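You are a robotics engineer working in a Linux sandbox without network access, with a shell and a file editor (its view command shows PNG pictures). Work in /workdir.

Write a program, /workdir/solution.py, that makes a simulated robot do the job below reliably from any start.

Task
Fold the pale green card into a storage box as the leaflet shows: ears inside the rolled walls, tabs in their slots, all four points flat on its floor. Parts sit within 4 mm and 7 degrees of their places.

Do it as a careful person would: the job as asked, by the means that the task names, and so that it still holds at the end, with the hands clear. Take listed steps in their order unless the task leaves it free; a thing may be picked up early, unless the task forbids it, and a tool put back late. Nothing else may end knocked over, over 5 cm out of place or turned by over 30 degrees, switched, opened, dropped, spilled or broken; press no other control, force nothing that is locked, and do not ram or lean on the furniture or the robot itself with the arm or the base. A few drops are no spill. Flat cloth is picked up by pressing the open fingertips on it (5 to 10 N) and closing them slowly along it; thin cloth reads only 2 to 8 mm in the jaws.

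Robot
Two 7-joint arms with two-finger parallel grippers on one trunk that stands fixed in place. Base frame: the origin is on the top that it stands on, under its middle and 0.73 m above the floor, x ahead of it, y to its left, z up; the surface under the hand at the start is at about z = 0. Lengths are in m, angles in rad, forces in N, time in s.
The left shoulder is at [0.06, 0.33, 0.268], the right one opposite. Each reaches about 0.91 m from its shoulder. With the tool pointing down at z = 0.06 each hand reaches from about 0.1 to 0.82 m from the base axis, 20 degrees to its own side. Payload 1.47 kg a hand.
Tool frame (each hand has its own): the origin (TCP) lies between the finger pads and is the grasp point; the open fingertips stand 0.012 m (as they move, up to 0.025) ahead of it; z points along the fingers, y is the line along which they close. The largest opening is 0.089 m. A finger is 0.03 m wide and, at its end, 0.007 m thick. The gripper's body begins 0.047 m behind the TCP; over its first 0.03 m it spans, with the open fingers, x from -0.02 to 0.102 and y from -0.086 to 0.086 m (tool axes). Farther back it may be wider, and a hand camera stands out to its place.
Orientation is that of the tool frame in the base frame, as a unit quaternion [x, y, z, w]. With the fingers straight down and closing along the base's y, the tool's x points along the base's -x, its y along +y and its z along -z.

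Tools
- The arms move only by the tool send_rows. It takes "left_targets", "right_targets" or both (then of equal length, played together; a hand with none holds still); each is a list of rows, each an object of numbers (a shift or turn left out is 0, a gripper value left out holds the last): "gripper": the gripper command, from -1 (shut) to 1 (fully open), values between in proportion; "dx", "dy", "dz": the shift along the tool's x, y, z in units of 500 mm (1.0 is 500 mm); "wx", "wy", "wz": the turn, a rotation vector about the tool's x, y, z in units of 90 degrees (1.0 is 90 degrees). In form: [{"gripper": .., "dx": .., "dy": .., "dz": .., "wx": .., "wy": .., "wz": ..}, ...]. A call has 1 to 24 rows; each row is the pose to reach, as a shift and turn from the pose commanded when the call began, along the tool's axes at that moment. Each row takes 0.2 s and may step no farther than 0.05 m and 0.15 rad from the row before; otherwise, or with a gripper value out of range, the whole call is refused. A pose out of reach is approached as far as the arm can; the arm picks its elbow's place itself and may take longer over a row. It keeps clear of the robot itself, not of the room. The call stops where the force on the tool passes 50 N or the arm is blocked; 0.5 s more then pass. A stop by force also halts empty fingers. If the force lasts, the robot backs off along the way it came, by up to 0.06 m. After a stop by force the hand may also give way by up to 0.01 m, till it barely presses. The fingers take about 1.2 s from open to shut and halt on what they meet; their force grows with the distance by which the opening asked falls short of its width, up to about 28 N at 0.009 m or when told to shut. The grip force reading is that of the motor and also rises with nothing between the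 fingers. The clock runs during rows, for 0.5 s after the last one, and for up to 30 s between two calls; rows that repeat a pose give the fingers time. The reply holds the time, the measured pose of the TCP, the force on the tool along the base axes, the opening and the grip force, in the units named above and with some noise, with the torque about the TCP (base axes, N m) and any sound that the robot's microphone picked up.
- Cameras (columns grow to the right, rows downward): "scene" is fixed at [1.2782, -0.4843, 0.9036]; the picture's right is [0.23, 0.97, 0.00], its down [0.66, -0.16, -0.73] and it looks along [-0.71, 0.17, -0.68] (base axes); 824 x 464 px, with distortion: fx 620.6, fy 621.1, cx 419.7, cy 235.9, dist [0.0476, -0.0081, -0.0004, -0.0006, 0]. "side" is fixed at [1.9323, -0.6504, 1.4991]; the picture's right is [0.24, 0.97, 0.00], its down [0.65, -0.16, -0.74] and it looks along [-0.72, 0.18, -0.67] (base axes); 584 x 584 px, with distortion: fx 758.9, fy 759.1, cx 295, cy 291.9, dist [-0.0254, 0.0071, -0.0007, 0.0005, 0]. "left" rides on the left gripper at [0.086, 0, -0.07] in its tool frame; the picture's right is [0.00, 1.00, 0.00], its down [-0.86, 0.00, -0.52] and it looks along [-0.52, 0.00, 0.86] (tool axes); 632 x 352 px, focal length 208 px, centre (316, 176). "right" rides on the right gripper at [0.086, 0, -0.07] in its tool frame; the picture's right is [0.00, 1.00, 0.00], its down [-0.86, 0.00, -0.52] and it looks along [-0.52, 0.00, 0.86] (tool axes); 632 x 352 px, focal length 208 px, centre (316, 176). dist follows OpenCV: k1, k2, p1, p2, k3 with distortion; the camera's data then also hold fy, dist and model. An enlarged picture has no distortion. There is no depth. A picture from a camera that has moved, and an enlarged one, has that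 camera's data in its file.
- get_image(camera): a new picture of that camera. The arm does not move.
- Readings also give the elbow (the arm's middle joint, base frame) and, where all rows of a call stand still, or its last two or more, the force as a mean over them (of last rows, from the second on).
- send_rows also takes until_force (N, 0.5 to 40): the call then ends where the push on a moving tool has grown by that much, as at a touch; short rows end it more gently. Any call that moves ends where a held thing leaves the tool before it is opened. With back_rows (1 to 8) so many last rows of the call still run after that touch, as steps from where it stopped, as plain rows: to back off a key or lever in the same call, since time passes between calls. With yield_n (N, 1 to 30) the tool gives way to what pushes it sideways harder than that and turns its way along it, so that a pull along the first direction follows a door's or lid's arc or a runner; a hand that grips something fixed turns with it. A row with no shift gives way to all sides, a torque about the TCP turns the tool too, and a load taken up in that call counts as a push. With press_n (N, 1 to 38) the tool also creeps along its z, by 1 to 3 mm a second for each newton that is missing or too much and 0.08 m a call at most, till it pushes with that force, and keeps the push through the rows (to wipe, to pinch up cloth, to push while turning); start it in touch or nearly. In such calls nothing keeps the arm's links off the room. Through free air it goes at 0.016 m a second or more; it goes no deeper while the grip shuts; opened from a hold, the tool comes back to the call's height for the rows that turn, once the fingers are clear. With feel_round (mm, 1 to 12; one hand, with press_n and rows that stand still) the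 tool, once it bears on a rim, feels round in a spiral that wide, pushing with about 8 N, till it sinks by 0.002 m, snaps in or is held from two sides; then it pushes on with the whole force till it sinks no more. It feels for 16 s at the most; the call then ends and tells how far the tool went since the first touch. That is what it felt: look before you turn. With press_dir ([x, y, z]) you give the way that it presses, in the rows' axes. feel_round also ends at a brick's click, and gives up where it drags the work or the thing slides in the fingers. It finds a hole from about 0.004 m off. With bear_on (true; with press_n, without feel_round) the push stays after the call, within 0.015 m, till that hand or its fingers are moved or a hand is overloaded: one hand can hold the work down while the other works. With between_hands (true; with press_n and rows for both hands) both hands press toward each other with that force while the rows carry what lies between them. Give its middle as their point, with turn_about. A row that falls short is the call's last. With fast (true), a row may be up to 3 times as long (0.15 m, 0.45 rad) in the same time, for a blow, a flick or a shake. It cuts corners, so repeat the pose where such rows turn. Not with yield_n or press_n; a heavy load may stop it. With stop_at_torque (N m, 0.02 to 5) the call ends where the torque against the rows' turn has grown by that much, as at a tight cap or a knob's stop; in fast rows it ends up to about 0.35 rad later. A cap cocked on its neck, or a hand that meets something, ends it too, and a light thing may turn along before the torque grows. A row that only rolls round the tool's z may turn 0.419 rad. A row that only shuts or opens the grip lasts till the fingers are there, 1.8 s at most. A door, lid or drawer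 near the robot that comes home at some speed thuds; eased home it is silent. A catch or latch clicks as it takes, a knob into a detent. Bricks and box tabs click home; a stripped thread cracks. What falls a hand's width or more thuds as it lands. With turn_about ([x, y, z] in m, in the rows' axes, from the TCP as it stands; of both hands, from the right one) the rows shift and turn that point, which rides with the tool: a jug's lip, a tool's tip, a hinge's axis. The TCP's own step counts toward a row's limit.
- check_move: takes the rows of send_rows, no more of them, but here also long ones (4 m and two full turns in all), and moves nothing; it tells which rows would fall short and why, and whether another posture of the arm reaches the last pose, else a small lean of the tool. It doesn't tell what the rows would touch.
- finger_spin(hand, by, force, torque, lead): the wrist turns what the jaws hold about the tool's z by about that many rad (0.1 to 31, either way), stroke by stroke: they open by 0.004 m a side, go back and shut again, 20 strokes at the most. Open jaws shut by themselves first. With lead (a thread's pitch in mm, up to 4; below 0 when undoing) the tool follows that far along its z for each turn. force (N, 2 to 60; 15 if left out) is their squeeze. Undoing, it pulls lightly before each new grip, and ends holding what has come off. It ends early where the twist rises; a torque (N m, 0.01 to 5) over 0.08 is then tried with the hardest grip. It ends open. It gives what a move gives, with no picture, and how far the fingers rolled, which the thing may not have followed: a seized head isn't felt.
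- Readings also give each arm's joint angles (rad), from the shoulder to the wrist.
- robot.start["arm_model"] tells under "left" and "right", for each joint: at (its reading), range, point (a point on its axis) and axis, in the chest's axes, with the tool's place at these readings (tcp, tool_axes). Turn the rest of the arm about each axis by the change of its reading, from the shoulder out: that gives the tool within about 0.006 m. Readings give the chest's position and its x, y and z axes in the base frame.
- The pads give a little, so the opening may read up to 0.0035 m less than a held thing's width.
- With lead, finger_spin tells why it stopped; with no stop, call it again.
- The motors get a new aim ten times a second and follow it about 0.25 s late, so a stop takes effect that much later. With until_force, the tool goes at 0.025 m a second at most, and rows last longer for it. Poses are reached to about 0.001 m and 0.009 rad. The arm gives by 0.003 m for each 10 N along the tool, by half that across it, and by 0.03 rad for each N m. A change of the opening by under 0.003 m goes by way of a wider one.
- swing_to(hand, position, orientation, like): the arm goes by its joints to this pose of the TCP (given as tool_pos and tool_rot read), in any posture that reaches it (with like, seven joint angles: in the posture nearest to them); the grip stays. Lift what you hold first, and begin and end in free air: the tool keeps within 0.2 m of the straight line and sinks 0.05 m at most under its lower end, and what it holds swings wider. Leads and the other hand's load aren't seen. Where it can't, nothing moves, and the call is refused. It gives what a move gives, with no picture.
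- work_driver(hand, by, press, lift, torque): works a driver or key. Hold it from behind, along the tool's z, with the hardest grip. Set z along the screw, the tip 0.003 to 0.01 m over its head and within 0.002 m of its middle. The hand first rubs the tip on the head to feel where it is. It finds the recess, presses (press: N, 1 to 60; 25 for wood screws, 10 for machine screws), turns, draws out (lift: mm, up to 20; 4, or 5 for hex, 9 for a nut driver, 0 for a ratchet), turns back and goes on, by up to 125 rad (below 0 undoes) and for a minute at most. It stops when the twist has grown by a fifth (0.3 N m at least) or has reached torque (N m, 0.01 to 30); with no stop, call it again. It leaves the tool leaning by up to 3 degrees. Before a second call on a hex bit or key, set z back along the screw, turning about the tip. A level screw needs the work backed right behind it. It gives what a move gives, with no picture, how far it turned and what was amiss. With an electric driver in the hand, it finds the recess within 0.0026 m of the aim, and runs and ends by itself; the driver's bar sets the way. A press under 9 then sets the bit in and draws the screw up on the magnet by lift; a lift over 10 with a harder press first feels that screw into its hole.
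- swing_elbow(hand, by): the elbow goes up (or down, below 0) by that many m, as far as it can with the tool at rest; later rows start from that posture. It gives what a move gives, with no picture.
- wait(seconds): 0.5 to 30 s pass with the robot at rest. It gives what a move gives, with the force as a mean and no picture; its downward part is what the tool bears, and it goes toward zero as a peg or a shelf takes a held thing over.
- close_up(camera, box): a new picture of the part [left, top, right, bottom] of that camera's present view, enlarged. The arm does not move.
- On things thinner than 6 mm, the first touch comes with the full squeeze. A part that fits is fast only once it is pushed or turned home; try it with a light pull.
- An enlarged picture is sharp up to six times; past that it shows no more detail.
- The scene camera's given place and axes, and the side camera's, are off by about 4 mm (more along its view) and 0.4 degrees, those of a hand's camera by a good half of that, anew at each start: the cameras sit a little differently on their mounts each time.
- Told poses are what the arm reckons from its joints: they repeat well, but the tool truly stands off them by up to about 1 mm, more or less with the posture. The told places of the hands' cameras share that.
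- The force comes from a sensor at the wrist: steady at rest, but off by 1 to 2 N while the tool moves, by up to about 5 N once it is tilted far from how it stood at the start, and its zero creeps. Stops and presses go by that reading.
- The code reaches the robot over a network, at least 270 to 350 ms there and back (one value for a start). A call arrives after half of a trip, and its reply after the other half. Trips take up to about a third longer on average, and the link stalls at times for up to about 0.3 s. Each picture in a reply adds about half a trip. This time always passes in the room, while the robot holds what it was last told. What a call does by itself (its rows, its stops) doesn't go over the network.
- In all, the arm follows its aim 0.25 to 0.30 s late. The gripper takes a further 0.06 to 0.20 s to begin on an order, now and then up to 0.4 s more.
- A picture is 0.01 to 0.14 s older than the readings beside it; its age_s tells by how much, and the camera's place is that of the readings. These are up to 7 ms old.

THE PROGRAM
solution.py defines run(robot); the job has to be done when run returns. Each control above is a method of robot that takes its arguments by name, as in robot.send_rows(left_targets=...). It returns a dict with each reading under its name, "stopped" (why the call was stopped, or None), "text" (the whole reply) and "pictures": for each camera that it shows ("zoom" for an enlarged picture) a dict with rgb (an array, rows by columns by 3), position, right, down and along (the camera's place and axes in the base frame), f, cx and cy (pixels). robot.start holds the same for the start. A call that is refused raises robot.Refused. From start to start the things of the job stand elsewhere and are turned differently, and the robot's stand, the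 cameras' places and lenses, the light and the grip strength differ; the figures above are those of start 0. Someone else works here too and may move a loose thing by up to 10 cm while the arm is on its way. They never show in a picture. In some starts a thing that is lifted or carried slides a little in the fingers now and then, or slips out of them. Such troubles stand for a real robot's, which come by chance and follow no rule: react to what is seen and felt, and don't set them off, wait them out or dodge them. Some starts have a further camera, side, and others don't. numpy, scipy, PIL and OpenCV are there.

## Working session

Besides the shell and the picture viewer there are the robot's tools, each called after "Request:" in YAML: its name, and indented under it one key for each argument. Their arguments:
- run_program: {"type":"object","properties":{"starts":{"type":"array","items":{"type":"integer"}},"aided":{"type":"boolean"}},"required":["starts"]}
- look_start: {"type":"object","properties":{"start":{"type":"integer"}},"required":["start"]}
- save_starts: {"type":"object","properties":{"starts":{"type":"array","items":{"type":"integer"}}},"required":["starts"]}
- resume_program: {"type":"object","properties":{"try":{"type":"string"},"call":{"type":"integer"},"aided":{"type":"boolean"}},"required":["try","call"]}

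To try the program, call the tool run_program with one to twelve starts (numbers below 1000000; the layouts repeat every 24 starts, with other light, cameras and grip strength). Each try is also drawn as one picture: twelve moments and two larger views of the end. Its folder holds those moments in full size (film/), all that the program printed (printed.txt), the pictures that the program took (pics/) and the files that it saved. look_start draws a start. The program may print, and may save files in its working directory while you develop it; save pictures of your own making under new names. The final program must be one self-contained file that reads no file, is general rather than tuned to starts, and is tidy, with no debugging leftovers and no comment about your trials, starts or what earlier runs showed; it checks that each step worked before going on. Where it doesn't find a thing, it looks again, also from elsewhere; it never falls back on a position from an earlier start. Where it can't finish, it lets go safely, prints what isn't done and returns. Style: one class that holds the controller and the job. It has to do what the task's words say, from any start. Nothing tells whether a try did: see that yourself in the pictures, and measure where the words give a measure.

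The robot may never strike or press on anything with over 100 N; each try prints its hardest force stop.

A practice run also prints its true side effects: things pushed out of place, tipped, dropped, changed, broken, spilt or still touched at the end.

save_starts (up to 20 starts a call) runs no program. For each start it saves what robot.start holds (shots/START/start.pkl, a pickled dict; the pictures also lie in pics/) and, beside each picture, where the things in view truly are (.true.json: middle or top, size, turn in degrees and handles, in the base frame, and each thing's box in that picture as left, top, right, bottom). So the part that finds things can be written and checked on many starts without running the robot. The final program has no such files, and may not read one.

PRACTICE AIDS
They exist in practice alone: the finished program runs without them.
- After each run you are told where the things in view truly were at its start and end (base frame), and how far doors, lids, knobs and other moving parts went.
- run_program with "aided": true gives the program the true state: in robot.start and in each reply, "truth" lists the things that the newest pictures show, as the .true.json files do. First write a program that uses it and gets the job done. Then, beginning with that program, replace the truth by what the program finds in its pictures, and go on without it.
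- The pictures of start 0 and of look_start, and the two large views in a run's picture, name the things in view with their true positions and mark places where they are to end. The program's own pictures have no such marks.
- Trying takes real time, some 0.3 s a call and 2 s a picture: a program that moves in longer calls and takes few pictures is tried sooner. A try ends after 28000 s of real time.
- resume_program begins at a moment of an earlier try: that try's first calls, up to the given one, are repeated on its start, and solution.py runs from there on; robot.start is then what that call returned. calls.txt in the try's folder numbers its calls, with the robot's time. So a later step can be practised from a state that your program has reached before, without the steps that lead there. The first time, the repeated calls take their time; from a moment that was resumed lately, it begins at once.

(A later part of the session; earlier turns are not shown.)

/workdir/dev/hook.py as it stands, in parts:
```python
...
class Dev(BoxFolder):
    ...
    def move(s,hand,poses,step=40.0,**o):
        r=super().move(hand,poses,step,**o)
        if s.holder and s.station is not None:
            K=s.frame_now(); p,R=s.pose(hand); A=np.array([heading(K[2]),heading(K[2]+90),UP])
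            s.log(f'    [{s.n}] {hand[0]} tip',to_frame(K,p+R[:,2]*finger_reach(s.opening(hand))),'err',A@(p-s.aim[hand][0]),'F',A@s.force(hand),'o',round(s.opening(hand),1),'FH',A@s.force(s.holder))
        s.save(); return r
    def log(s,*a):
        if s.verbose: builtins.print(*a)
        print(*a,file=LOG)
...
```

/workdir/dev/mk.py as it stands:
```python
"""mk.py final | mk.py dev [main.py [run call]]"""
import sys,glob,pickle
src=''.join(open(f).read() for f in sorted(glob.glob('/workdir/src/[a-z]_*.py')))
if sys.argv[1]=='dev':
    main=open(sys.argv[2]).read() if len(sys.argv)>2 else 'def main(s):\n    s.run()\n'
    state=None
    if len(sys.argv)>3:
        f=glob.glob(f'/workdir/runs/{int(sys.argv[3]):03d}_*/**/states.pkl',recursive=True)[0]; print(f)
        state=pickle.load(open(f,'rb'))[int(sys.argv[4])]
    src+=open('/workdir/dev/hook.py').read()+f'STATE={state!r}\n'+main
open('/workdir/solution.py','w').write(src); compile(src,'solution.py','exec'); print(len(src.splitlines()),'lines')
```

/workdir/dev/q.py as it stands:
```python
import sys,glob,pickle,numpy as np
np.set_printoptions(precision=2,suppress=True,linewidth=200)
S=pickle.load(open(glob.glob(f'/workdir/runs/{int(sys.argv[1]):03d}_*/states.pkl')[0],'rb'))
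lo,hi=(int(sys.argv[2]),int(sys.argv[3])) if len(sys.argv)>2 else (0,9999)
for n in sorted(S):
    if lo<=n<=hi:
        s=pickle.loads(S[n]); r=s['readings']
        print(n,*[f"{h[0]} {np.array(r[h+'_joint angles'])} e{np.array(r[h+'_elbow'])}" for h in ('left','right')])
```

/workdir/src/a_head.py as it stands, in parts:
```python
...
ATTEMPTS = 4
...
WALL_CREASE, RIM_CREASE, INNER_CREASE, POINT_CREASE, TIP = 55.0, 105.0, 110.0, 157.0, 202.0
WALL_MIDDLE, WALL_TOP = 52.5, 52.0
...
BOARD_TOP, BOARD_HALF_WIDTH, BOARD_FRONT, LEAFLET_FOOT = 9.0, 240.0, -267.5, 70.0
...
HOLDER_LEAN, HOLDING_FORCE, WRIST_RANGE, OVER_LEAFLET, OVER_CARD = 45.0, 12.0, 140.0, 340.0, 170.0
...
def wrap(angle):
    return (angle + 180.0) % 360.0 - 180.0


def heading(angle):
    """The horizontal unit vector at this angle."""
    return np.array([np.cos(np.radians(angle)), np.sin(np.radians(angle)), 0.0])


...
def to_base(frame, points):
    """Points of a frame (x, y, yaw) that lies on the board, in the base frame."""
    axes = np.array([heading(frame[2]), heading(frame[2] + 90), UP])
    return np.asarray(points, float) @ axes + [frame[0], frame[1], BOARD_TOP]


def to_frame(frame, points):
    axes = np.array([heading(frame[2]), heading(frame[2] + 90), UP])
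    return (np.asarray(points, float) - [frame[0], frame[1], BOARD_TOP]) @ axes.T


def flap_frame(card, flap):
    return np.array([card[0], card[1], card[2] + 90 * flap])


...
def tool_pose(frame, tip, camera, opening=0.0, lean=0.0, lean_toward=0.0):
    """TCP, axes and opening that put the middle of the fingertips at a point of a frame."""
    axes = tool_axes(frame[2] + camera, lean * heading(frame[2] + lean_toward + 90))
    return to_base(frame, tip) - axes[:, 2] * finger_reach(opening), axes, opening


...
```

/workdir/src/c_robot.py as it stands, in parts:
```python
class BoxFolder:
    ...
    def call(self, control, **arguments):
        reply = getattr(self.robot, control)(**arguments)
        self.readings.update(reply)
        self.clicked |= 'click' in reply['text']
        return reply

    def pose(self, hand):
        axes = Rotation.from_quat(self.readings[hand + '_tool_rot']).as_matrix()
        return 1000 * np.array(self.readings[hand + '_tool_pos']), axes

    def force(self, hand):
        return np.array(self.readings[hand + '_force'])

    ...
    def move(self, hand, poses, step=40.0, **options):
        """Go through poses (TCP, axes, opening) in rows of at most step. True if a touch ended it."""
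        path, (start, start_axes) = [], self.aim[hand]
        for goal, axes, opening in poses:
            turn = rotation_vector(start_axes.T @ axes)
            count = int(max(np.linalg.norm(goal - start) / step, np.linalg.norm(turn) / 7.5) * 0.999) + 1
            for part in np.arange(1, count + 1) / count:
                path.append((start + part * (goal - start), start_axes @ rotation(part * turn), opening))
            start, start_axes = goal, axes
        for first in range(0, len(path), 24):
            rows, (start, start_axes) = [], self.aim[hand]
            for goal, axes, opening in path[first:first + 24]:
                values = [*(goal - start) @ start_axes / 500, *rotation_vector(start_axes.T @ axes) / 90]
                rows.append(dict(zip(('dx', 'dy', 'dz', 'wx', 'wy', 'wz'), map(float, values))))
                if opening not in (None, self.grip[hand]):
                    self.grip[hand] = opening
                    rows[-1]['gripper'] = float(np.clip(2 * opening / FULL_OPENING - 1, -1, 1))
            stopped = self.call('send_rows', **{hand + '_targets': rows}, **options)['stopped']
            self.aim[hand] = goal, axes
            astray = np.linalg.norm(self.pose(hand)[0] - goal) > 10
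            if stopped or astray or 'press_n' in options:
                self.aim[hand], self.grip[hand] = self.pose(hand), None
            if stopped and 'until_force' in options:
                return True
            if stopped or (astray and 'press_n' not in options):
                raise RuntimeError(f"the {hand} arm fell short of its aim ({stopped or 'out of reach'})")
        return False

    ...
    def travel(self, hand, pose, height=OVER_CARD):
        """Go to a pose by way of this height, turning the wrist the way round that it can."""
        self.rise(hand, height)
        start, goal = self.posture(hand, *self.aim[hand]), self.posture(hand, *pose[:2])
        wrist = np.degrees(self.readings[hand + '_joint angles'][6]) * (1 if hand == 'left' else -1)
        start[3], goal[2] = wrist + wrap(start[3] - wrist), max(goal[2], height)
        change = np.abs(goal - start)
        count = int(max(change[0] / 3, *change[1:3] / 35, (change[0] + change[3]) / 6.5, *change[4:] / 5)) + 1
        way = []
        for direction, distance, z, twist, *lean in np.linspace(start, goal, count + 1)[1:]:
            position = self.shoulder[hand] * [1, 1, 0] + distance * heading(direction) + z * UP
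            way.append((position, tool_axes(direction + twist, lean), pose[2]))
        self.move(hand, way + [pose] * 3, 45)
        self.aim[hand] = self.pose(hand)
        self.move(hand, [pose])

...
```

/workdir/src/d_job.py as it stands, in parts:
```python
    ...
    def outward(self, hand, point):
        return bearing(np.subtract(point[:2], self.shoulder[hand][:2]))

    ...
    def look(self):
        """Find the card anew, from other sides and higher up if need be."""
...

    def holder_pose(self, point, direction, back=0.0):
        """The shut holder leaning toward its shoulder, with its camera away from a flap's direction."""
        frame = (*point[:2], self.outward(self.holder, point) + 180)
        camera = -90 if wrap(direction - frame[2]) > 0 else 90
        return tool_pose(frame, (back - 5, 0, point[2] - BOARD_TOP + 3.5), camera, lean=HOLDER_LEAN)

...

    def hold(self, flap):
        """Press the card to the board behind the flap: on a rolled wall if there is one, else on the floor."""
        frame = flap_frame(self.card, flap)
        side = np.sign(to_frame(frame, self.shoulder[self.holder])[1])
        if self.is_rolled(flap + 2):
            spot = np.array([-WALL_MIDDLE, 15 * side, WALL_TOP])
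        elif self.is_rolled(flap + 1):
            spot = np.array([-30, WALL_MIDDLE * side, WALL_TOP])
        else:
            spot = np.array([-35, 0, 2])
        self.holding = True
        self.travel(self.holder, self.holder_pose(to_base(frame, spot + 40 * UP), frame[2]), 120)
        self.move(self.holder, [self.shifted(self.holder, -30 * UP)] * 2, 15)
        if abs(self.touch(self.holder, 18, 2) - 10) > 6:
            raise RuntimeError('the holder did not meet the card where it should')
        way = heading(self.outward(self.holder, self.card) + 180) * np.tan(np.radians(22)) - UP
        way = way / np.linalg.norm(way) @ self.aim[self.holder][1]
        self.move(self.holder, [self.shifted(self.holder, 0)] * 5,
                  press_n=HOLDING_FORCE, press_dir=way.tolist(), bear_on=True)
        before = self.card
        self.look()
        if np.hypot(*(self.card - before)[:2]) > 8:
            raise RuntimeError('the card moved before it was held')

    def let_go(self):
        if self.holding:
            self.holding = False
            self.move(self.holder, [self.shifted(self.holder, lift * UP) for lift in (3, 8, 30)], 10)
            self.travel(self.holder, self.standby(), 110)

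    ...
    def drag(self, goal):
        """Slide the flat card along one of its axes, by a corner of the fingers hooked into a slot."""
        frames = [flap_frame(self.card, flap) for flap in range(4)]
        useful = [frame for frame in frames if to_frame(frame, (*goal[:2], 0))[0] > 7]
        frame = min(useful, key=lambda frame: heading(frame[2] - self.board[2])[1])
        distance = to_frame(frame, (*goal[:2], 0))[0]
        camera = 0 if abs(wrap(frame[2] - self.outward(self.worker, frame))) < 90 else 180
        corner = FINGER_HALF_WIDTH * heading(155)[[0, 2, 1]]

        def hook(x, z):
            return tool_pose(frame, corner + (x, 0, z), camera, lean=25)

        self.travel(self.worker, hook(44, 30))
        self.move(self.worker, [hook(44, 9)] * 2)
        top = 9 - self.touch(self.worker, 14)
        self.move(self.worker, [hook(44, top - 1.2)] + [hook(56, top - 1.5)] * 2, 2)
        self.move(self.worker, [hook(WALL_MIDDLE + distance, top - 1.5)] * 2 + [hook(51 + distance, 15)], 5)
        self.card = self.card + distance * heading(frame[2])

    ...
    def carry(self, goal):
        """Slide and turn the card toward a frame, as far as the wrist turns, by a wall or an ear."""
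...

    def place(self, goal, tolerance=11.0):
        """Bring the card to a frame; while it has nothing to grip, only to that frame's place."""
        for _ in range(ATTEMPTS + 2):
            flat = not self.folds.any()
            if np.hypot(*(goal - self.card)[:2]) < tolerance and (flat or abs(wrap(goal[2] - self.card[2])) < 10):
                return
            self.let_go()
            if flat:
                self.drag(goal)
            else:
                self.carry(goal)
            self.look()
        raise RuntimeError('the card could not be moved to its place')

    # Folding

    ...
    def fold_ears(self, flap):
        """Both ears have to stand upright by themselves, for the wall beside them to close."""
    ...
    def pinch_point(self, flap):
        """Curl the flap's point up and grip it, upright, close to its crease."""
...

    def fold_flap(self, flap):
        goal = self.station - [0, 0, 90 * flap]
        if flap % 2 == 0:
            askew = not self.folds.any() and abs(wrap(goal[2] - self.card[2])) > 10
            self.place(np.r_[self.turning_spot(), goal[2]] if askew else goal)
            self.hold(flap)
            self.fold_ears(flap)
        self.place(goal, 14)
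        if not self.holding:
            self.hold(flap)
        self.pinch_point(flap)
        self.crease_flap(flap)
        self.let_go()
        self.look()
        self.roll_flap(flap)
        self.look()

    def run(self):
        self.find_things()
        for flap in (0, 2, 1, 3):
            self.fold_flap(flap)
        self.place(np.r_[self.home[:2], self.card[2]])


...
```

```bash
cd /workdir
python - <<'EOF'
s=open('/workdir/src/d_job.py').read()
a=s.index("    def holder_pose("); b=s.index("    def hold(self")
s=s[:a]+'''    def holder_pose(self, point, direction, lean=HOLDER_LEAN):
        """The shut holder leaning toward its shoulder, its camera off the leaflet and a flap in this direction."""
        frame = (*point[:2], self.outward(self.holder, point) + 180)
        camera = -90 if abs(wrap(frame[2] - self.board[2])) < 90 else 90
        if abs(wrap(frame[2] + camera - direction)) < 52:
            camera = -camera
        return tool_pose(frame, (-5, 0, point[2] - BOARD_TOP + 3.5), camera, lean=lean)

    def standby(self):
        spot = self.shoulder[self.holder] + 400 * heading(self.outward(self.holder, self.station))
        return self.holder_pose(np.r_[spot[:2], OVER_CARD], self.station[2], 10)

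'''+s[b:]
a=s.index("    def place(self"); b=s.index("    # Folding")
s=s[:a]+'''    def reach(self, hand, frame, x):
        return np.hypot(*(to_base(frame, (x, 0, 0)) - self.shoulder[hand])[:2])

    def ears_workable(self, flap):
        frame = flap_frame(self.card, flap)
        fingers = to_frame(self.board, to_base(frame, [(70, 115, 0), (70, -115, 0)]))
        return self.reach(self.holder, frame, -35) < 858 and -262 < fingers[:, 1].min() and fingers[:, 1].max() < 15

    def flap_workable(self, flap):
        frame = flap_frame(self.card, flap)
        finger = to_frame(self.board, to_base(frame, (TIP + 12, 0, 0)))
        return (self.ears_workable(flap) and self.reach(self.worker, frame, TIP + 23) < 700
                and abs(wrap(frame[2] - self.station[2])) < 12 and finger[1] > BOARD_FRONT + 2)

    def place(self, goal, good_enough):
        """Move the card toward a frame till its place is good enough."""
        for _ in range(ATTEMPTS + 2):
            if good_enough():
                return
            self.let_go()
            if self.folds.any():
                self.carry(goal)
            else:
                self.drag(goal)
            self.look()
        raise RuntimeError('the card could not be moved to its place')

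'''+s[b:]
a=s.index("    def fold_flap(self"); b=s.index("        if not self.holding:")
s=s[:a]+'''    def fold_flap(self, flap):
        goal = self.station - [0, 0, 90 * flap]
        if flap == 0:
            self.place(goal - 20 * heading(self.board[2] + 90), lambda: self.ears_workable(flap))
            self.hold(flap)
            self.fold_ears(flap)
        self.place(goal, lambda: self.flap_workable(flap))
'''+s[b:]
s=s.replace("""            self.hold(flap)
        self.pinch_point(flap)""","""            self.hold(flap)
        if flap == 2:
            self.fold_ears(flap)
        self.pinch_point(flap)""")
s=s.replace("self.place(np.r_[self.home[:2], self.card[2]])","self.place(np.r_[self.home[:2], self.card[2]], lambda: np.hypot(*(self.card - self.home)[:2]) < 20)")
s=s.replace("""        self.move(self.worker, [hook(WALL_MIDDLE + distance, top - 1.5)] * 2 + [hook(51 + distance, 15)], 5)
""","""        self.move(self.worker, [hook(WALL_MIDDLE + distance, top - 1.5)] * 2 + [hook(51 + distance, 15)], 5)
""")
open('/workdir/src/d_job.py','w').write(s)
s=open('/workdir/src/c_robot.py').read()
s=s.replace("""        self.move(hand, way + [pose] * 3, 45)
        self.aim[hand] = self.pose(hand)
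""","""        self.move(hand, way + [pose] * 3, 45)
        self.aim[hand] = self.pose(hand)
""")
open('/workdir/src/c_robot.py','w').write(s)
h=open('/workdir/dev/hook.py').read()
h=h.replace("'FH',A@s.force(s.holder))","'FH',A@s.force(s.holder),'q',np.array(s.readings[hand+'_joint angles'])[[2,4,5,6]])")
open('/workdir/dev/hook.py','w').write(h)
EOF
python dev/mk.py dev
```

```text
884 lines
```

Request:
run_program:
  starts: [1]
  aided: true

```text
start 1: the program ran to its end; ended at 205 s after 87 calls; force stops 0; side effects: none; picture: runs/049_start1/film.png
truly, at the start (base frame, m): pale green storage box middle [0.385, 0.436, 0.01], turned -91.0 degrees; pale green storage box left wall middle [0.386, 0.516, 0.01], turned to -0.0 degrees (shut 90.0, open 0.0); pale green storage box left rim middle [0.386, 0.543, 0.01], turned to -0.0 degrees (shut 90.0, open 0.0); pale green storage box left near ear middle [0.458, 0.514, 0.01], turned to -0.0 degrees (shut 90.0, open 0.0); pale green storage box left inner wall middle [0.387, 0.569, 0.01], turned to -0.0 degrees (shut 90.0, open 0.0); pale green storage box back wall middle [0.465, 0.435, 0.01], turned to -0.0 degrees (shut 90.0, open 0.0); pale green storage box left far ear middle [0.314, 0.516, 0.01], turned to -0.0 degrees (shut 90.0, open 0.0); pale green storage box back rim middle [0.492, 0.434, 0.01], turned to -0.0 degrees (shut 90.0, open 0.0); pale green storage box left point middle [0.387, 0.61, 0.01], turned to -0.0 degrees (shut -90.0, open 0.0); pale green storage box front wall middle [0.305, 0.437, 0.01], turned to -0.0 degrees (shut 90.0, open 0.0); pale green storage box back inner wall middle [0.519, 0.434, 0.01], turned to -0.0 degrees (shut 90.0, open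 0.0); storage box board middle [0.442, 0.377, 0.005], turned -136.0 degrees; pale green storage box front rim middle [0.277, 0.437, 0.01], turned to -0.0 degrees (shut 90.0, open 0.0); pale green storage box right wall middle [0.384, 0.356, 0.01], turned to -0.0 degrees (shut 90.0, open 0.0); pale green storage box right far ear middle [0.456, 0.355, 0.01], turned to -0.0 degrees (shut 90.0, open 0.0); pale green storage box front inner wall middle [0.251, 0.438, 0.01], turned to -0.0 degrees (shut 90.0, open 0.0)
truly, at the end (base frame, m): pale green storage box middle [0.385, 0.435, 0.01], turned -91.0 degrees; pale green storage box right wall middle [0.384, 0.355, 0.01], turned to 0.1 degrees (shut 90.0, open 0.0); pale green storage box right rim middle [0.383, 0.328, 0.01], turned to -0.0 degrees (shut 90.0, open 0.0); storage box board middle [0.442, 0.377, 0.005], turned -136.0 degrees; pale green storage box right near ear middle [0.312, 0.357, 0.01], turned to 0.0 degrees (shut 90.0, open 0.0); pale green storage box left point middle [0.386, 0.518, 0.108], turned to -52.2 degrees (shut -90.0, open 0.0); pale green storage box right far ear middle [0.456, 0.355, 0.01], turned to 0.0 degrees (shut 90.0, open 0.0); pale green storage box right inner wall middle [0.383, 0.301, 0.01], turned to -0.0 degrees (shut 90.0, open 0.0); pale green storage box front wall middle [0.304, 0.436, 0.01], turned to 0.0 degrees (shut 90.0, open 0.0); pale green storage box back wall middle [0.465, 0.434, 0.01], turned to 0.0 degrees (shut 90.0, open 0.0); pale green storage box left far ear middle [0.331, 0.495, 0.041], turned to 84.4 degrees (shut 90.0, open 0.0); pale green storage box front rim middle [0.277, 0.436, 0.01], turned to -0.0 degrees (shut 90.0, open 0.0);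 pale green storage box left inner wall middle [0.386, 0.519, 0.072], turned to 41.2 degrees (shut 90.0, open 0.0); pale green storage box left wall middle [0.385, 0.508, 0.028], turned to 44.4 degrees (shut 90.0, open 0.0); pale green storage box left near ear middle [0.441, 0.493, 0.041], turned to 81.4 degrees (shut 90.0, open 0.0); pale green storage box back rim middle [0.492, 0.434, 0.01], turned to -0.0 degrees (shut 90.0, open 0.0)
truly, parts that move: pale green storage box left wall turns from 90 (shut) to 0 (open) degrees: -0 at the start, -0.3 to 87.2 on the way, 44.4 at the end; pale green storage box left rim turns from 90 (shut) to 0 (open) degrees: -0 at the start, -0 to 52.3 on the way, 30 at the end; pale green storage box left near ear turns from 90 (shut) to 0 (open) degrees: -0 at the start, -0 to 142.7 on the way, 81.4 at the end; pale green storage box left inner wall turns from 90 (shut) to 0 (open) degrees: -0 at the start, -0 to 79.9 on the way, 41.2 at the end; pale green storage box back wall turns from 90 (shut) to 0 (open) degrees: -0 at the start, -0 to -0 on the way, 0 at the end; pale green storage box left far ear turns from 90 (shut) to 0 (open) degrees: -0 at the start, -0 to 147.8 on the way, 84.4 at the end; pale green storage box back rim turns from 90 (shut) to 0 (open) degrees: -0 at the start, -0 to -0 on the way, -0 at the end; pale green storage box left point turns from -90 (shut) to 0 (open) degrees: -0 at the start, -123.3 to 89.6 on the way, -52.2 at the end
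[7] > calibrate []
[17 t42] calibrate q[0.98, 0.51, 0.96, 0.99, 0.99] mount [ 0.6  1.4 -7.2 -0.  -0.   0.1] card [  -1.2  -86.9 -134.7] err [0.2 0.4 0.1] 
[17] > fold_flap [0]
[17] > hold [0]
[25 t61] look q[0.91] card [  -1.1  -86.7 -134.7] err [0.3 0.3 0.1] 
    FH [ 1.6  2.4 10.9] q [ 1.1  1.1 -0.   1.4 -0.4 -0.1 -1.2]
[25] > fold_ears [0]
[25] > fold_ear [0, -1, 147]
[37]   edge [90.1 -0.3]
[43] > fold_ear [0, 1, 147]
[50]   edge [94.7 -0.2]
[60 t140] fold_ears q[0.95] ears [82. 84.] card [  -0.6  -86.3 -134.4] err [0.7 0.4 0.1] l:0,?,?,?,81,84
[60] > pinch_point [0]
[70]   edge [201.2   0. ]
[78] > crease_flap [0]
[85] !! fold_flap: the right arm fell short of its aim (out of reach)
GAVE UP
[87] snap fail l:44,?,41,-52,81,84
```

```bash
cd /workdir; sed -n '/> hold/,$p' runs/049_start1/log.txt | cut -c1-170
```

```text
[17] > hold [0]
    [18] r tip [-30.5  -1.6  45.2] err [-0.1  0.3 -0.3] F [0.  0.  0.2] o 0.0 FH [0.  0.  0.2] q [ 0.  -0.4 -0.  -1.2]
    [19] r tip [-30.2  -2.5  46.7] err [ 0.2 -0.4  1.2] F [-0.3 -0.1  0.1] o 0.0 FH [-0.3 -0.1  0.1] q [ 0.  -0.4 -0.  -1.2]
    [20] r tip [-30.   -2.6  15.8] err [ 0.4 -0.6  0.4] F [-0.2 -0.4 -0.1] o 0.0 FH [-0.2 -0.4 -0.1] q [ 0.  -0.4 -0.1 -1.2]
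    [21] r tip [-30.   -2.4   4.9] err [0. 0. 0.] F [ 0.3 -0.2  0.4] o 0.0 FH [ 0.3 -0.2  0.4] q [ 0.  -0.4 -0.1 -1.2]
    [22] r tip [-30.   -2.4   5. ] err [0. 0. 0.] F [ 2.7 -1.7 10.6] o 0.0 FH [ 2.7 -1.7 10.6] q [-0.  -0.4 -0.1 -1.2]
    [23] l tip [ -0.1   0.4 190.9] err [ 0.   0.4 -0.1] F [ 0.3  0.4 -0.2] o 0.0 FH [ 2.5 -1.4 10.9] q [-0.1 -0.1  1.1 -0.3]
    [24] l tip [ -0.    0.5 191.2] err [0.  0.3 0.2] F [0.1 0.1 0. ] o 0.0 FH [ 2.4 -1.6 10.9] q [-0.1 -0.1  1.1 -0.3]
[25 t61] look q[0.91] card [  -1.1  -86.7 -134.7] err [0.3 0.3 0.1] 
    FH [ 1.6  2.4 10.9] q [ 1.1  1.1 -0.   1.4 -0.4 -0.1 -1.2]
[25] > fold_ears [0]
[25] > fold_ear [0, -1, 147]
    [26] l tip [  70.5 -115.    60.4] err [0.5 0.5 0.4] F [ 0.1  0.4 -0.2] o 0.0 FH [ 2.1 -1.3 11. ] q [-0.2  0.1  0.7 -0.4]
    [27] l tip [  70.2 -115.7   60.5] err [ 0.2 -0.2  0.5] F [ 0.2  0.3 -0.1] o 0.0 FH [ 1.9 -1.3 11. ] q [-0.2  0.1  0.7 -0.4]
    [28] l tip [  70.2 -115.5    6. ] err [ 0.2 -0.1  0. ] F [0.2 0.3 0.2] o 0.0 FH [ 1.7 -1.3 11.1] q [-0.2  0.1  0.6 -0.5]
    [29] l tip [  70.1 -115.5   -0.3] err [0. 0. 0.] F [-0.   0.3  0.1] o 0.0 FH [ 1.7 -1.2 10.6] q [-0.2  0.1  0.6 -0.5]
    [30] l tip [  70.3 -112.1   -0.3] err [ 0.2 -0.6  0.2] F [ 0.  -0.6  0.8] o 0.0 FH [ 1.5 -1.4 11.1] q [-0.2  0.1  0.6 -0.5]
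    [31] l tip [  69.9 -109.5   -0.2] err [-0.1 -0.8  0.3] F [ 0.1  0.4 -0.2] o 0.0 FH [ 1.4 -1.1 10.9] q [-0.2  0.1  0.6 -0.5]
    [32] l tip [  70.2 -108.7    0.2] err [ 0.2 -0.8  0.7] F [-0.1  0.3 -0.1] o 0.0 FH [ 1.3 -1.3 10.8] q [-0.2  0.1  0.6 -0.5]
    [33] l tip [  69.7 -107.5   -0.4] err [-0.3 -0.4  0.1] F [ 0.5 -0.8  1.3] o 0.0 FH [ 1.4 -1.1 10.8] q [-0.2  0.1  0.6 -0.5]
    [34] l tip [  69.6 -106.8    0. ] err [-0.4 -0.5  0.5] F [-0.7 -1.2 -0.1] o 0.0 FH [ 1.2 -1.1 10.8] q [-0.2  0.1  0.6 -0.5]
    [35] l tip [  69.8 -106.7    0. ] err [-0.2 -1.2  0.5] F [-0.3 -1.   0. ] o 0.0 FH [ 1.1 -0.9 11. ] q [-0.2  0.1  0.6 -0.5]
    [36] l tip [  69.9 -106.5    0.1] err [-0.2 -1.8  0.6] F [-0.4 -2.6  0.3] o 0.0 FH [ 1.4  0.  12. ] q [-0.2  0.1  0.6 -0.5]
    [37] l tip [  70.2 -106.     0.8] err [ 0.1 -2.   1.3] F [ 0.3 -3.7  0.1] o 0.0 FH [ 1.5  0.  11.8] q [-0.2  0.1  0.6 -0.5]
[37]   edge [90.1 -0.3]
    [38] l tip [  70.3 -101.2   18.6] err [ 0.3 -1.7  1.2] F [ 0.2 -3.   0.4] o 0.0 FH [ 1.   0.  11.7] q [-0.2  0.1  0.6 -0.5]
    [39] l tip [  70.3 -106.9    0. ] err [ 0.3 -0.8 -0.2] F [0.1 0.2 0. ] o 0.0 FH [ 1.  -0.1 12.2] q [-0.2  0.1  0.6 -0.5]
    [40] l tip [ 69.7 -98.1  17.2] err [-0.4 -0.8  0.1] F [ 0.6 -2.4  0.8] o 0.0 FH [ 0.8  0.  11.9] q [-0.2  0.1  0.6 -0.5]
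    [42] l tip [ 69.8 -45.2  17.4] err [-0.2 -0.6  0.6] F [ 0.1 -0.2  0.6] o 0.0 FH [ 0.6  0.1 12.2] q [-0.2  0.   0.5 -0.5]
    [43] l tip [  69.6 -100.9   60. ] err [-0.4 -0.9  0.3] F [-0.1  0.5  0.2] o 0.0 FH [ 0.7 -0.1 11.9] q [-0.2  0.   0.7 -0.4]
[43] > fold_ear [0, 1, 147]
    [44] l tip [  70.2 -100.4  137. ] err [ 0.1 -0.4  0.4] F [-0.3  0.2 -0.2] o 0.0 FH [ 0.3  0.3 12.2] q [-0.2  0.   0.9 -0.4]
    [45] l tip [ 69.3 115.1  60.1] err [-0.7 -0.4  0.1] F [0.3 0.1 0.4] o 0.0 FH [ 0.3  0.1 12.2] q [-0.3 -0.2  0.7 -0.5]
    [46] l tip [ 70.4 115.8  60.3] err [0.4 0.2 0.3] F [0.1 0.1 0.2] o 0.0 FH [ 0.3  0.1 12.1] q [-0.4 -0.2  0.7 -0.5]
    [47] l tip [ 70.1 115.3   6.6] err [ 0.1 -0.3  0.6] F [0.1 0.2 0.2] o 0.0 FH [ 0.4  0.3 12.1] q [-0.4 -0.2  0.4 -0.6]
    [48] l tip [ 70.2 115.2  -0.2] err [0. 0. 0.] F [ 0.  -0.3  0.4] o 0.0 FH [ 0.3  0.3 11.9] q [-0.4 -0.2  0.4 -0.6]
    [49] l tip [ 69.6 111.   -0.2] err [-0.4 -0.5  0.2] F [0.2 0.1 0.1] o 0.0 FH [ 0.4  0.2 11.9] q [-0.4 -0.2  0.4 -0.6]
    [50] l tip [ 70.  109.7  -0.1] err [0.  0.9 0.3] F [1.3 2.7 0.6] o 0.0 FH [ 0.3  0.1 12.1] q [-0.4 -0.2  0.4 -0.6]
[50]   edge [94.7 -0.2]
    [51] l tip [ 70.  105.2  17.9] err [0.  1.  0.4] F [0.4 4.5 1. ] o 0.0 FH [ 0.2  0.1 12. ] q [-0.4 -0.2  0.5 -0.5]
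    [52] l tip [ 69.8 110.7   0.1] err [-0.2 -0.  -0.2] F [0.2 0.2 0. ] o 0.0 FH [ 0.3  0.1 12. ] q [-0.4 -0.2  0.4 -0.6]
    [53] l tip [ 69.9 102.1  17.7] err [-0.1  0.   0.5] F [0.6 2.6 0.5] o 0.0 FH [-0.3  0.4 12.1] q [-0.4 -0.2  0.5 -0.5]
    [55] l tip [69.6 44.6 17.1] err [-0.4  0.   0.2] F [-0.2  0.5  0.7] o 0.0 FH [ 0.  -0.1 12.3] q [-0.3 -0.1  0.5 -0.5]
    [56] l tip [ 69.7 100.1  59.7] err [-0.3  0.1 -0.1] F [ 0.3  0.3 -0.1] o 0.0 FH [ 0.9 -0.6 12.1] q [-0.3 -0.2  0.7 -0.5]
    [57] l tip [ 69.9  99.9 136.7] err [-0.1 -0.1  0.1] F [ 0.2  0.2 -0.1] o 0.0 FH [ 1.2 -0.7 11.9] q [-0.3 -0.2  1.  -0.5]
    [58] l tip [ 19.9   0.5 190.7] err [-0.1  0.5 -0.3] F [0.2 0.4 0.1] o 0.0 FH [ 0.4 -0.5 12.2] q [0.1 0.1 1.1 1.1]
    [59] l tip [ 19.4  -0.4 191. ] err [-0.5 -0.4  0. ] F [-0.   0.4  0.2] o 0.0 FH [ 0.3 -0.2 12.2] q [0.1 0.1 1.1 1.1]
[60 t140] fold_ears q[0.95] ears [82. 84.] card [  -0.6  -86.3 -134.4] err [0.7 0.4 0.1] l:0,?,?,?,81,84
[60] > pinch_point [0]
    [61] l tip [224.3   3.2  60.5] err [-0.6 -0.3  0.5] F [0.2 0.3 0.3] o 0.0 FH [-0.8 -0.  12.8] q [-0.1  0.   0.7  0.7]
    [62] l tip [225.2   3.2  59.5] err [ 0.1 -0.2 -0.5] F [ 0.2 -0.1  0.1] o 0.0 FH [-0.9 -0.2 12.7] q [-0.1  0.   0.7  0.7]
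    [63] l tip [225.4   3.5   5.7] err [ 0.3  0.1 -0.3] F [ 0.2  0.3 -0.2] o 0.0 FH [-1.1 -0.5 12.6] q [-0.1  0.1  0.6  0.7]
    [64] l tip [225.3   3.4   0. ] err [0. 0. 0.] F [-0.1  0.2  0.3] o 0.0 FH [-0.9 -0.2 12.6] q [-0.1  0.1  0.5  0.7]
    [65] l tip [221.1   2.8   0. ] err [ 0.  -0.6  0.2] F [0.1 1.1 1.1] o 0.0 FH [-0.9 -0.2 12.4] q [-0.1  0.1  0.5  0.7]
    [66] l tip [219.2   2.9  -0.1] err [ 0.9 -0.6  0.1] F [ 0.9 -0.2  1.7] o 0.0 FH [-1.  -0.2 12.6] q [-0.1  0.1  0.5  0.7]
    [67] l tip [218.3   3.1  -0.1] err [ 0.8 -0.4  0.1] F [0.1 0.1 0.4] o 0.0 FH [-0.8 -0.2 12.6] q [-0.1  0.1  0.5  0.7]
    [68] l tip [217.9   3.1  -0.1] err [ 1.2 -0.4  0.1] F [ 1.7 -0.2  2.1] o 0.0 FH [-0.9 -0.4 12.5] q [-0.1  0.1  0.5  0.7]
    [69] l tip [217.2   3.6  -0.1] err [1.2 0.1 0.1] F [2.2 1.3 0.6] o 0.0 FH [-0.8 -0.3 12.4] q [-0.1  0.   0.5  0.7]
    [70] l tip [217.2   3.5   0. ] err [1.9 0.  0.2] F [3.2 0.4 0.2] o 0.0 FH [-0.8 -0.6 12.3] q [-0.1  0.   0.5  0.7]
[70]   edge [201.2   0. ]
    [71] l tip [203.6   3.5  36.1] err [0.3 0.  0.1] F [1.5 0.7 0.5] o 0.0 FH [-1.  -0.6 12.6] q [-0.1  0.   0.6  0.8]
    [72] l tip [220.8   2.7  25.2] err [ 0.5 -0.8  0.2] F [0.2 0.  0.3] o 0.0 FH [-1.  -0.6 12.5] q [-0.1  0.   0.6  0.7]
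    [73] l tip [220.    3.6  46.2] err [-0.3  0.1 -0.4] F [ 0.2 -0.1  0.5] o 0.0 FH [-1.3 -0.3 12.5] q [-0.1  0.   0.7  0.8]
    [74] l tip [179.4  -0.7  49.2] err [ 0.2 -0.5 -0.9] F [-0.   0.2  0. ] o 60.5 FH [-0.5 -0.6 12.5] q [ 0.  -0.   0.6 -0.7]
    [75] l tip [179.   -0.2  50.6] err [ 0.  -0.3  0.5] F [-0.2  0.1  0.2] o 60.5 FH [-0.4 -0.3 12.3] q [ 0.  -0.   0.7 -0.7]
    [76] l tip [175.9   0.2   6.8] err [-0.1  0.   0.7] F [0.1 0.1 0.2] o 60.5 FH [-0.4 -0.5 12.6] q [ 0.  -0.   0.5 -0.7]
    [77] l tip [127.8   0.6  13.8] err [-0.7  0.5  0.7] F [0.6 0.1 0.4] o 60.8 FH [ 0.2 -0.8 12. ] q [ 0.1 -0.   0.5 -0.6]
    [78] l tip [156.8   0.8  13.2] err [-0.2  0.6  0.3] F [-0.1  0.2  0. ] o 1.9 FH [-0.8 -0.2 12.3] q [ 0.  -0.   0.5 -0.7]
[78] > crease_flap [0]
    [79] l tip [157.2   1.    7.7] err [0. 0. 0.] F [0.5 0.4 0.5] o 1.9 FH [-0.5 -0.3 12.4] q [ 0.  -0.   0.5 -0.7]
    [81] l tip [97.9 -0.2 55.6] err [-0.1 -0.3  3.5] F [-0.8  1.4  8.7] o 1.9 FH [-0.7 -0.4 12. ] q [ 0.1  0.   0.6 -0.6]
    [83] l tip [58.1  0.7 88.3] err [ 0.4  0.6 -0.4] F [ 0.  -0.6  0.2] o 1.9 FH [-0.2 -0.4 12.2] q [ 0.1  0.   0.8 -0.5]
    [84] l tip [ 57.8   1.  160.8] err [0.  0.9 0.4] F [0.2 0.3 0.2] o 49.7 FH [ 0.2 -0.9 12. ] q [ 0.1  0.   1.  -0.5]
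[85] !! fold_flap: the right arm fell short of its aim (out of reach)
GAVE UP
[87] snap fail l:44,?,41,-52,81,84
```

```bash
cd /workdir && for r in 044 045 046 047 048 049; do d=$(ls -d runs/${r}_*); echo $d $(stat -c %y $d/solution.py | cut -c12-19) $(stat -c %y $d/printed.txt | cut -c12-19) $(tail -1 $d/calls.txt); done; ls -l --time-style=full-iso runs/049_start1/pics | head -30 | cut -c30-; ls -l --time-style=full-iso solution.py runs/049_start1; ls runs | head -12
```

```text
runs/044_start1 19:51:08 19:52:54 24 44.9 s close_up
runs/045_start1 19:54:22 20:01:22 47 111.9 s close_up
runs/046_start1 20:23:40 20:30:46 96 189.2 s close_up
runs/047_start1 20:32:13 20:35:07 32 75.5 s close_up
runs/048_start1 20:36:30 20:40:30 31 77.8 s close_up
runs/049_start1 20:44:29 20:58:21 87 204.6 s close_up

94 1970-01-01 00:00:00.000000000 +0000 000_left.json
63 1970-01-01 00:00:00.000000000 +0000 000_left.png
95 1970-01-01 00:00:00.000000000 +0000 000_right.json
72 1970-01-01 00:00:00.000000000 +0000 000_right.png
77 1970-01-01 00:00:00.000000000 +0000 000_scene.json
61 1970-01-01 00:00:00.000000000 +0000 000_scene.png
77 1970-01-01 00:00:00.000000000 +0000 000_side.json
78 1970-01-01 00:00:00.000000000 +0000 000_side.png
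02 1970-01-01 00:00:00.000000000 +0000 013_left.json
71 1970-01-01 00:00:00.000000000 +0000 013_left.png
97 1970-01-01 00:00:00.000000000 +0000 017_left.json
26 1970-01-01 00:00:00.000000000 +0000 017_left.png
01 1970-01-01 00:00:00.000000000 +0000 022_left.json
16 1970-01-01 00:00:00.000000000 +0000 022_left.png
00 1970-01-01 00:00:00.000000000 +0000 033_left.json
00 1970-01-01 00:00:00.000000000 +0000 033_left.png
02 1970-01-01 00:00:00.000000000 +0000 080_left.json
79 1970-01-01 00:00:00.000000000 +0000 080_left.png
77 1970-01-01 00:00:00.000000000 +0000 112_scene.json
05 1970-01-01 00:00:00.000000000 +0000 112_scene.png
97 1970-01-01 00:00:00.000000000 +0000 113_zoom.json
78 1970-01-01 00:00:00.000000000 +0000 113_zoom.png
-rw-r--r-- 1 agent agent 45870 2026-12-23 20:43:44.518366496 +0000 solution.py

runs/049_start1:
total 1936
-rw-r--r-- 1 agent agent    1773 1970-01-01 00:00:00.000000000 +0000 calls.txt
drwxr-xr-x 2 agent agent    4096 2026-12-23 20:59:02.184352048 +0000 film
-rw-r--r-- 1 agent agent 1557942 1970-01-01 00:00:00.000000000 +0000 film.png
-rw-r--r-- 1 agent agent    9476 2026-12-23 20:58:21.151680686 +0000 log.txt
drwxr-xr-x 2 agent agent    4096 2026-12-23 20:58:21.125870664 +0000 pics
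-rw-r--r-- 1 agent agent     740 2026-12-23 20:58:21.144353891 +0000 printed.txt
-rw-r--r-- 1 agent agent   45870 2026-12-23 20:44:29.356048000 +0000 solution.py
-rw-r--r-- 1 agent agent  342084 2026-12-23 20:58:21.151307107 +0000 states.pkl
003_start0
004_start3
005_start2
006_start2
007_start2
008_start2
009_start2
010_start2
011_start10
012_start1
013_start1
014_start1
```

```bash
cd /workdir
python - <<'EOF'
s=open('/workdir/src/c_robot.py').read()
s=s.replace("""            stopped = self.call('send_rows', **{hand + '_targets': rows}, **options)['stopped']
            self.aim[hand] = goal, axes
            astray = np.linalg.norm(self.pose(hand)[0] - goal) > 10
            if stopped or astray or 'press_n' in options:
""","""            reply = self.call('send_rows', **{hand + '_targets': rows}, **options)
            self.aim[hand], stopped = (goal, axes), reply['stopped']
            astray = np.linalg.norm(self.pose(hand)[0] - goal) > (4 if 'out of reach' in reply['text'] else 30)
            if stopped or astray or 'press_n' in options:
""")
s=s.replace("if stopped or (astray and 'press_n' not in options):","if stopped or astray:")
open('/workdir/src/c_robot.py','w').write(s)
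s=open('/workdir/src/d_job.py').read()
s=s.replace("""for lift in (3, 8, 30)], 10)
""","""for lift in (5, 10, 20, 45)], 15)
            self.aim[self.holder] = self.pose(self.holder)
""")
open('/workdir/src/d_job.py','w').write(s)
EOF
printf 'def main(s):\n    s.find_things()\n' > dev/m1.py; python dev/mk.py dev dev/m1.py
```

```text
885 lines
```

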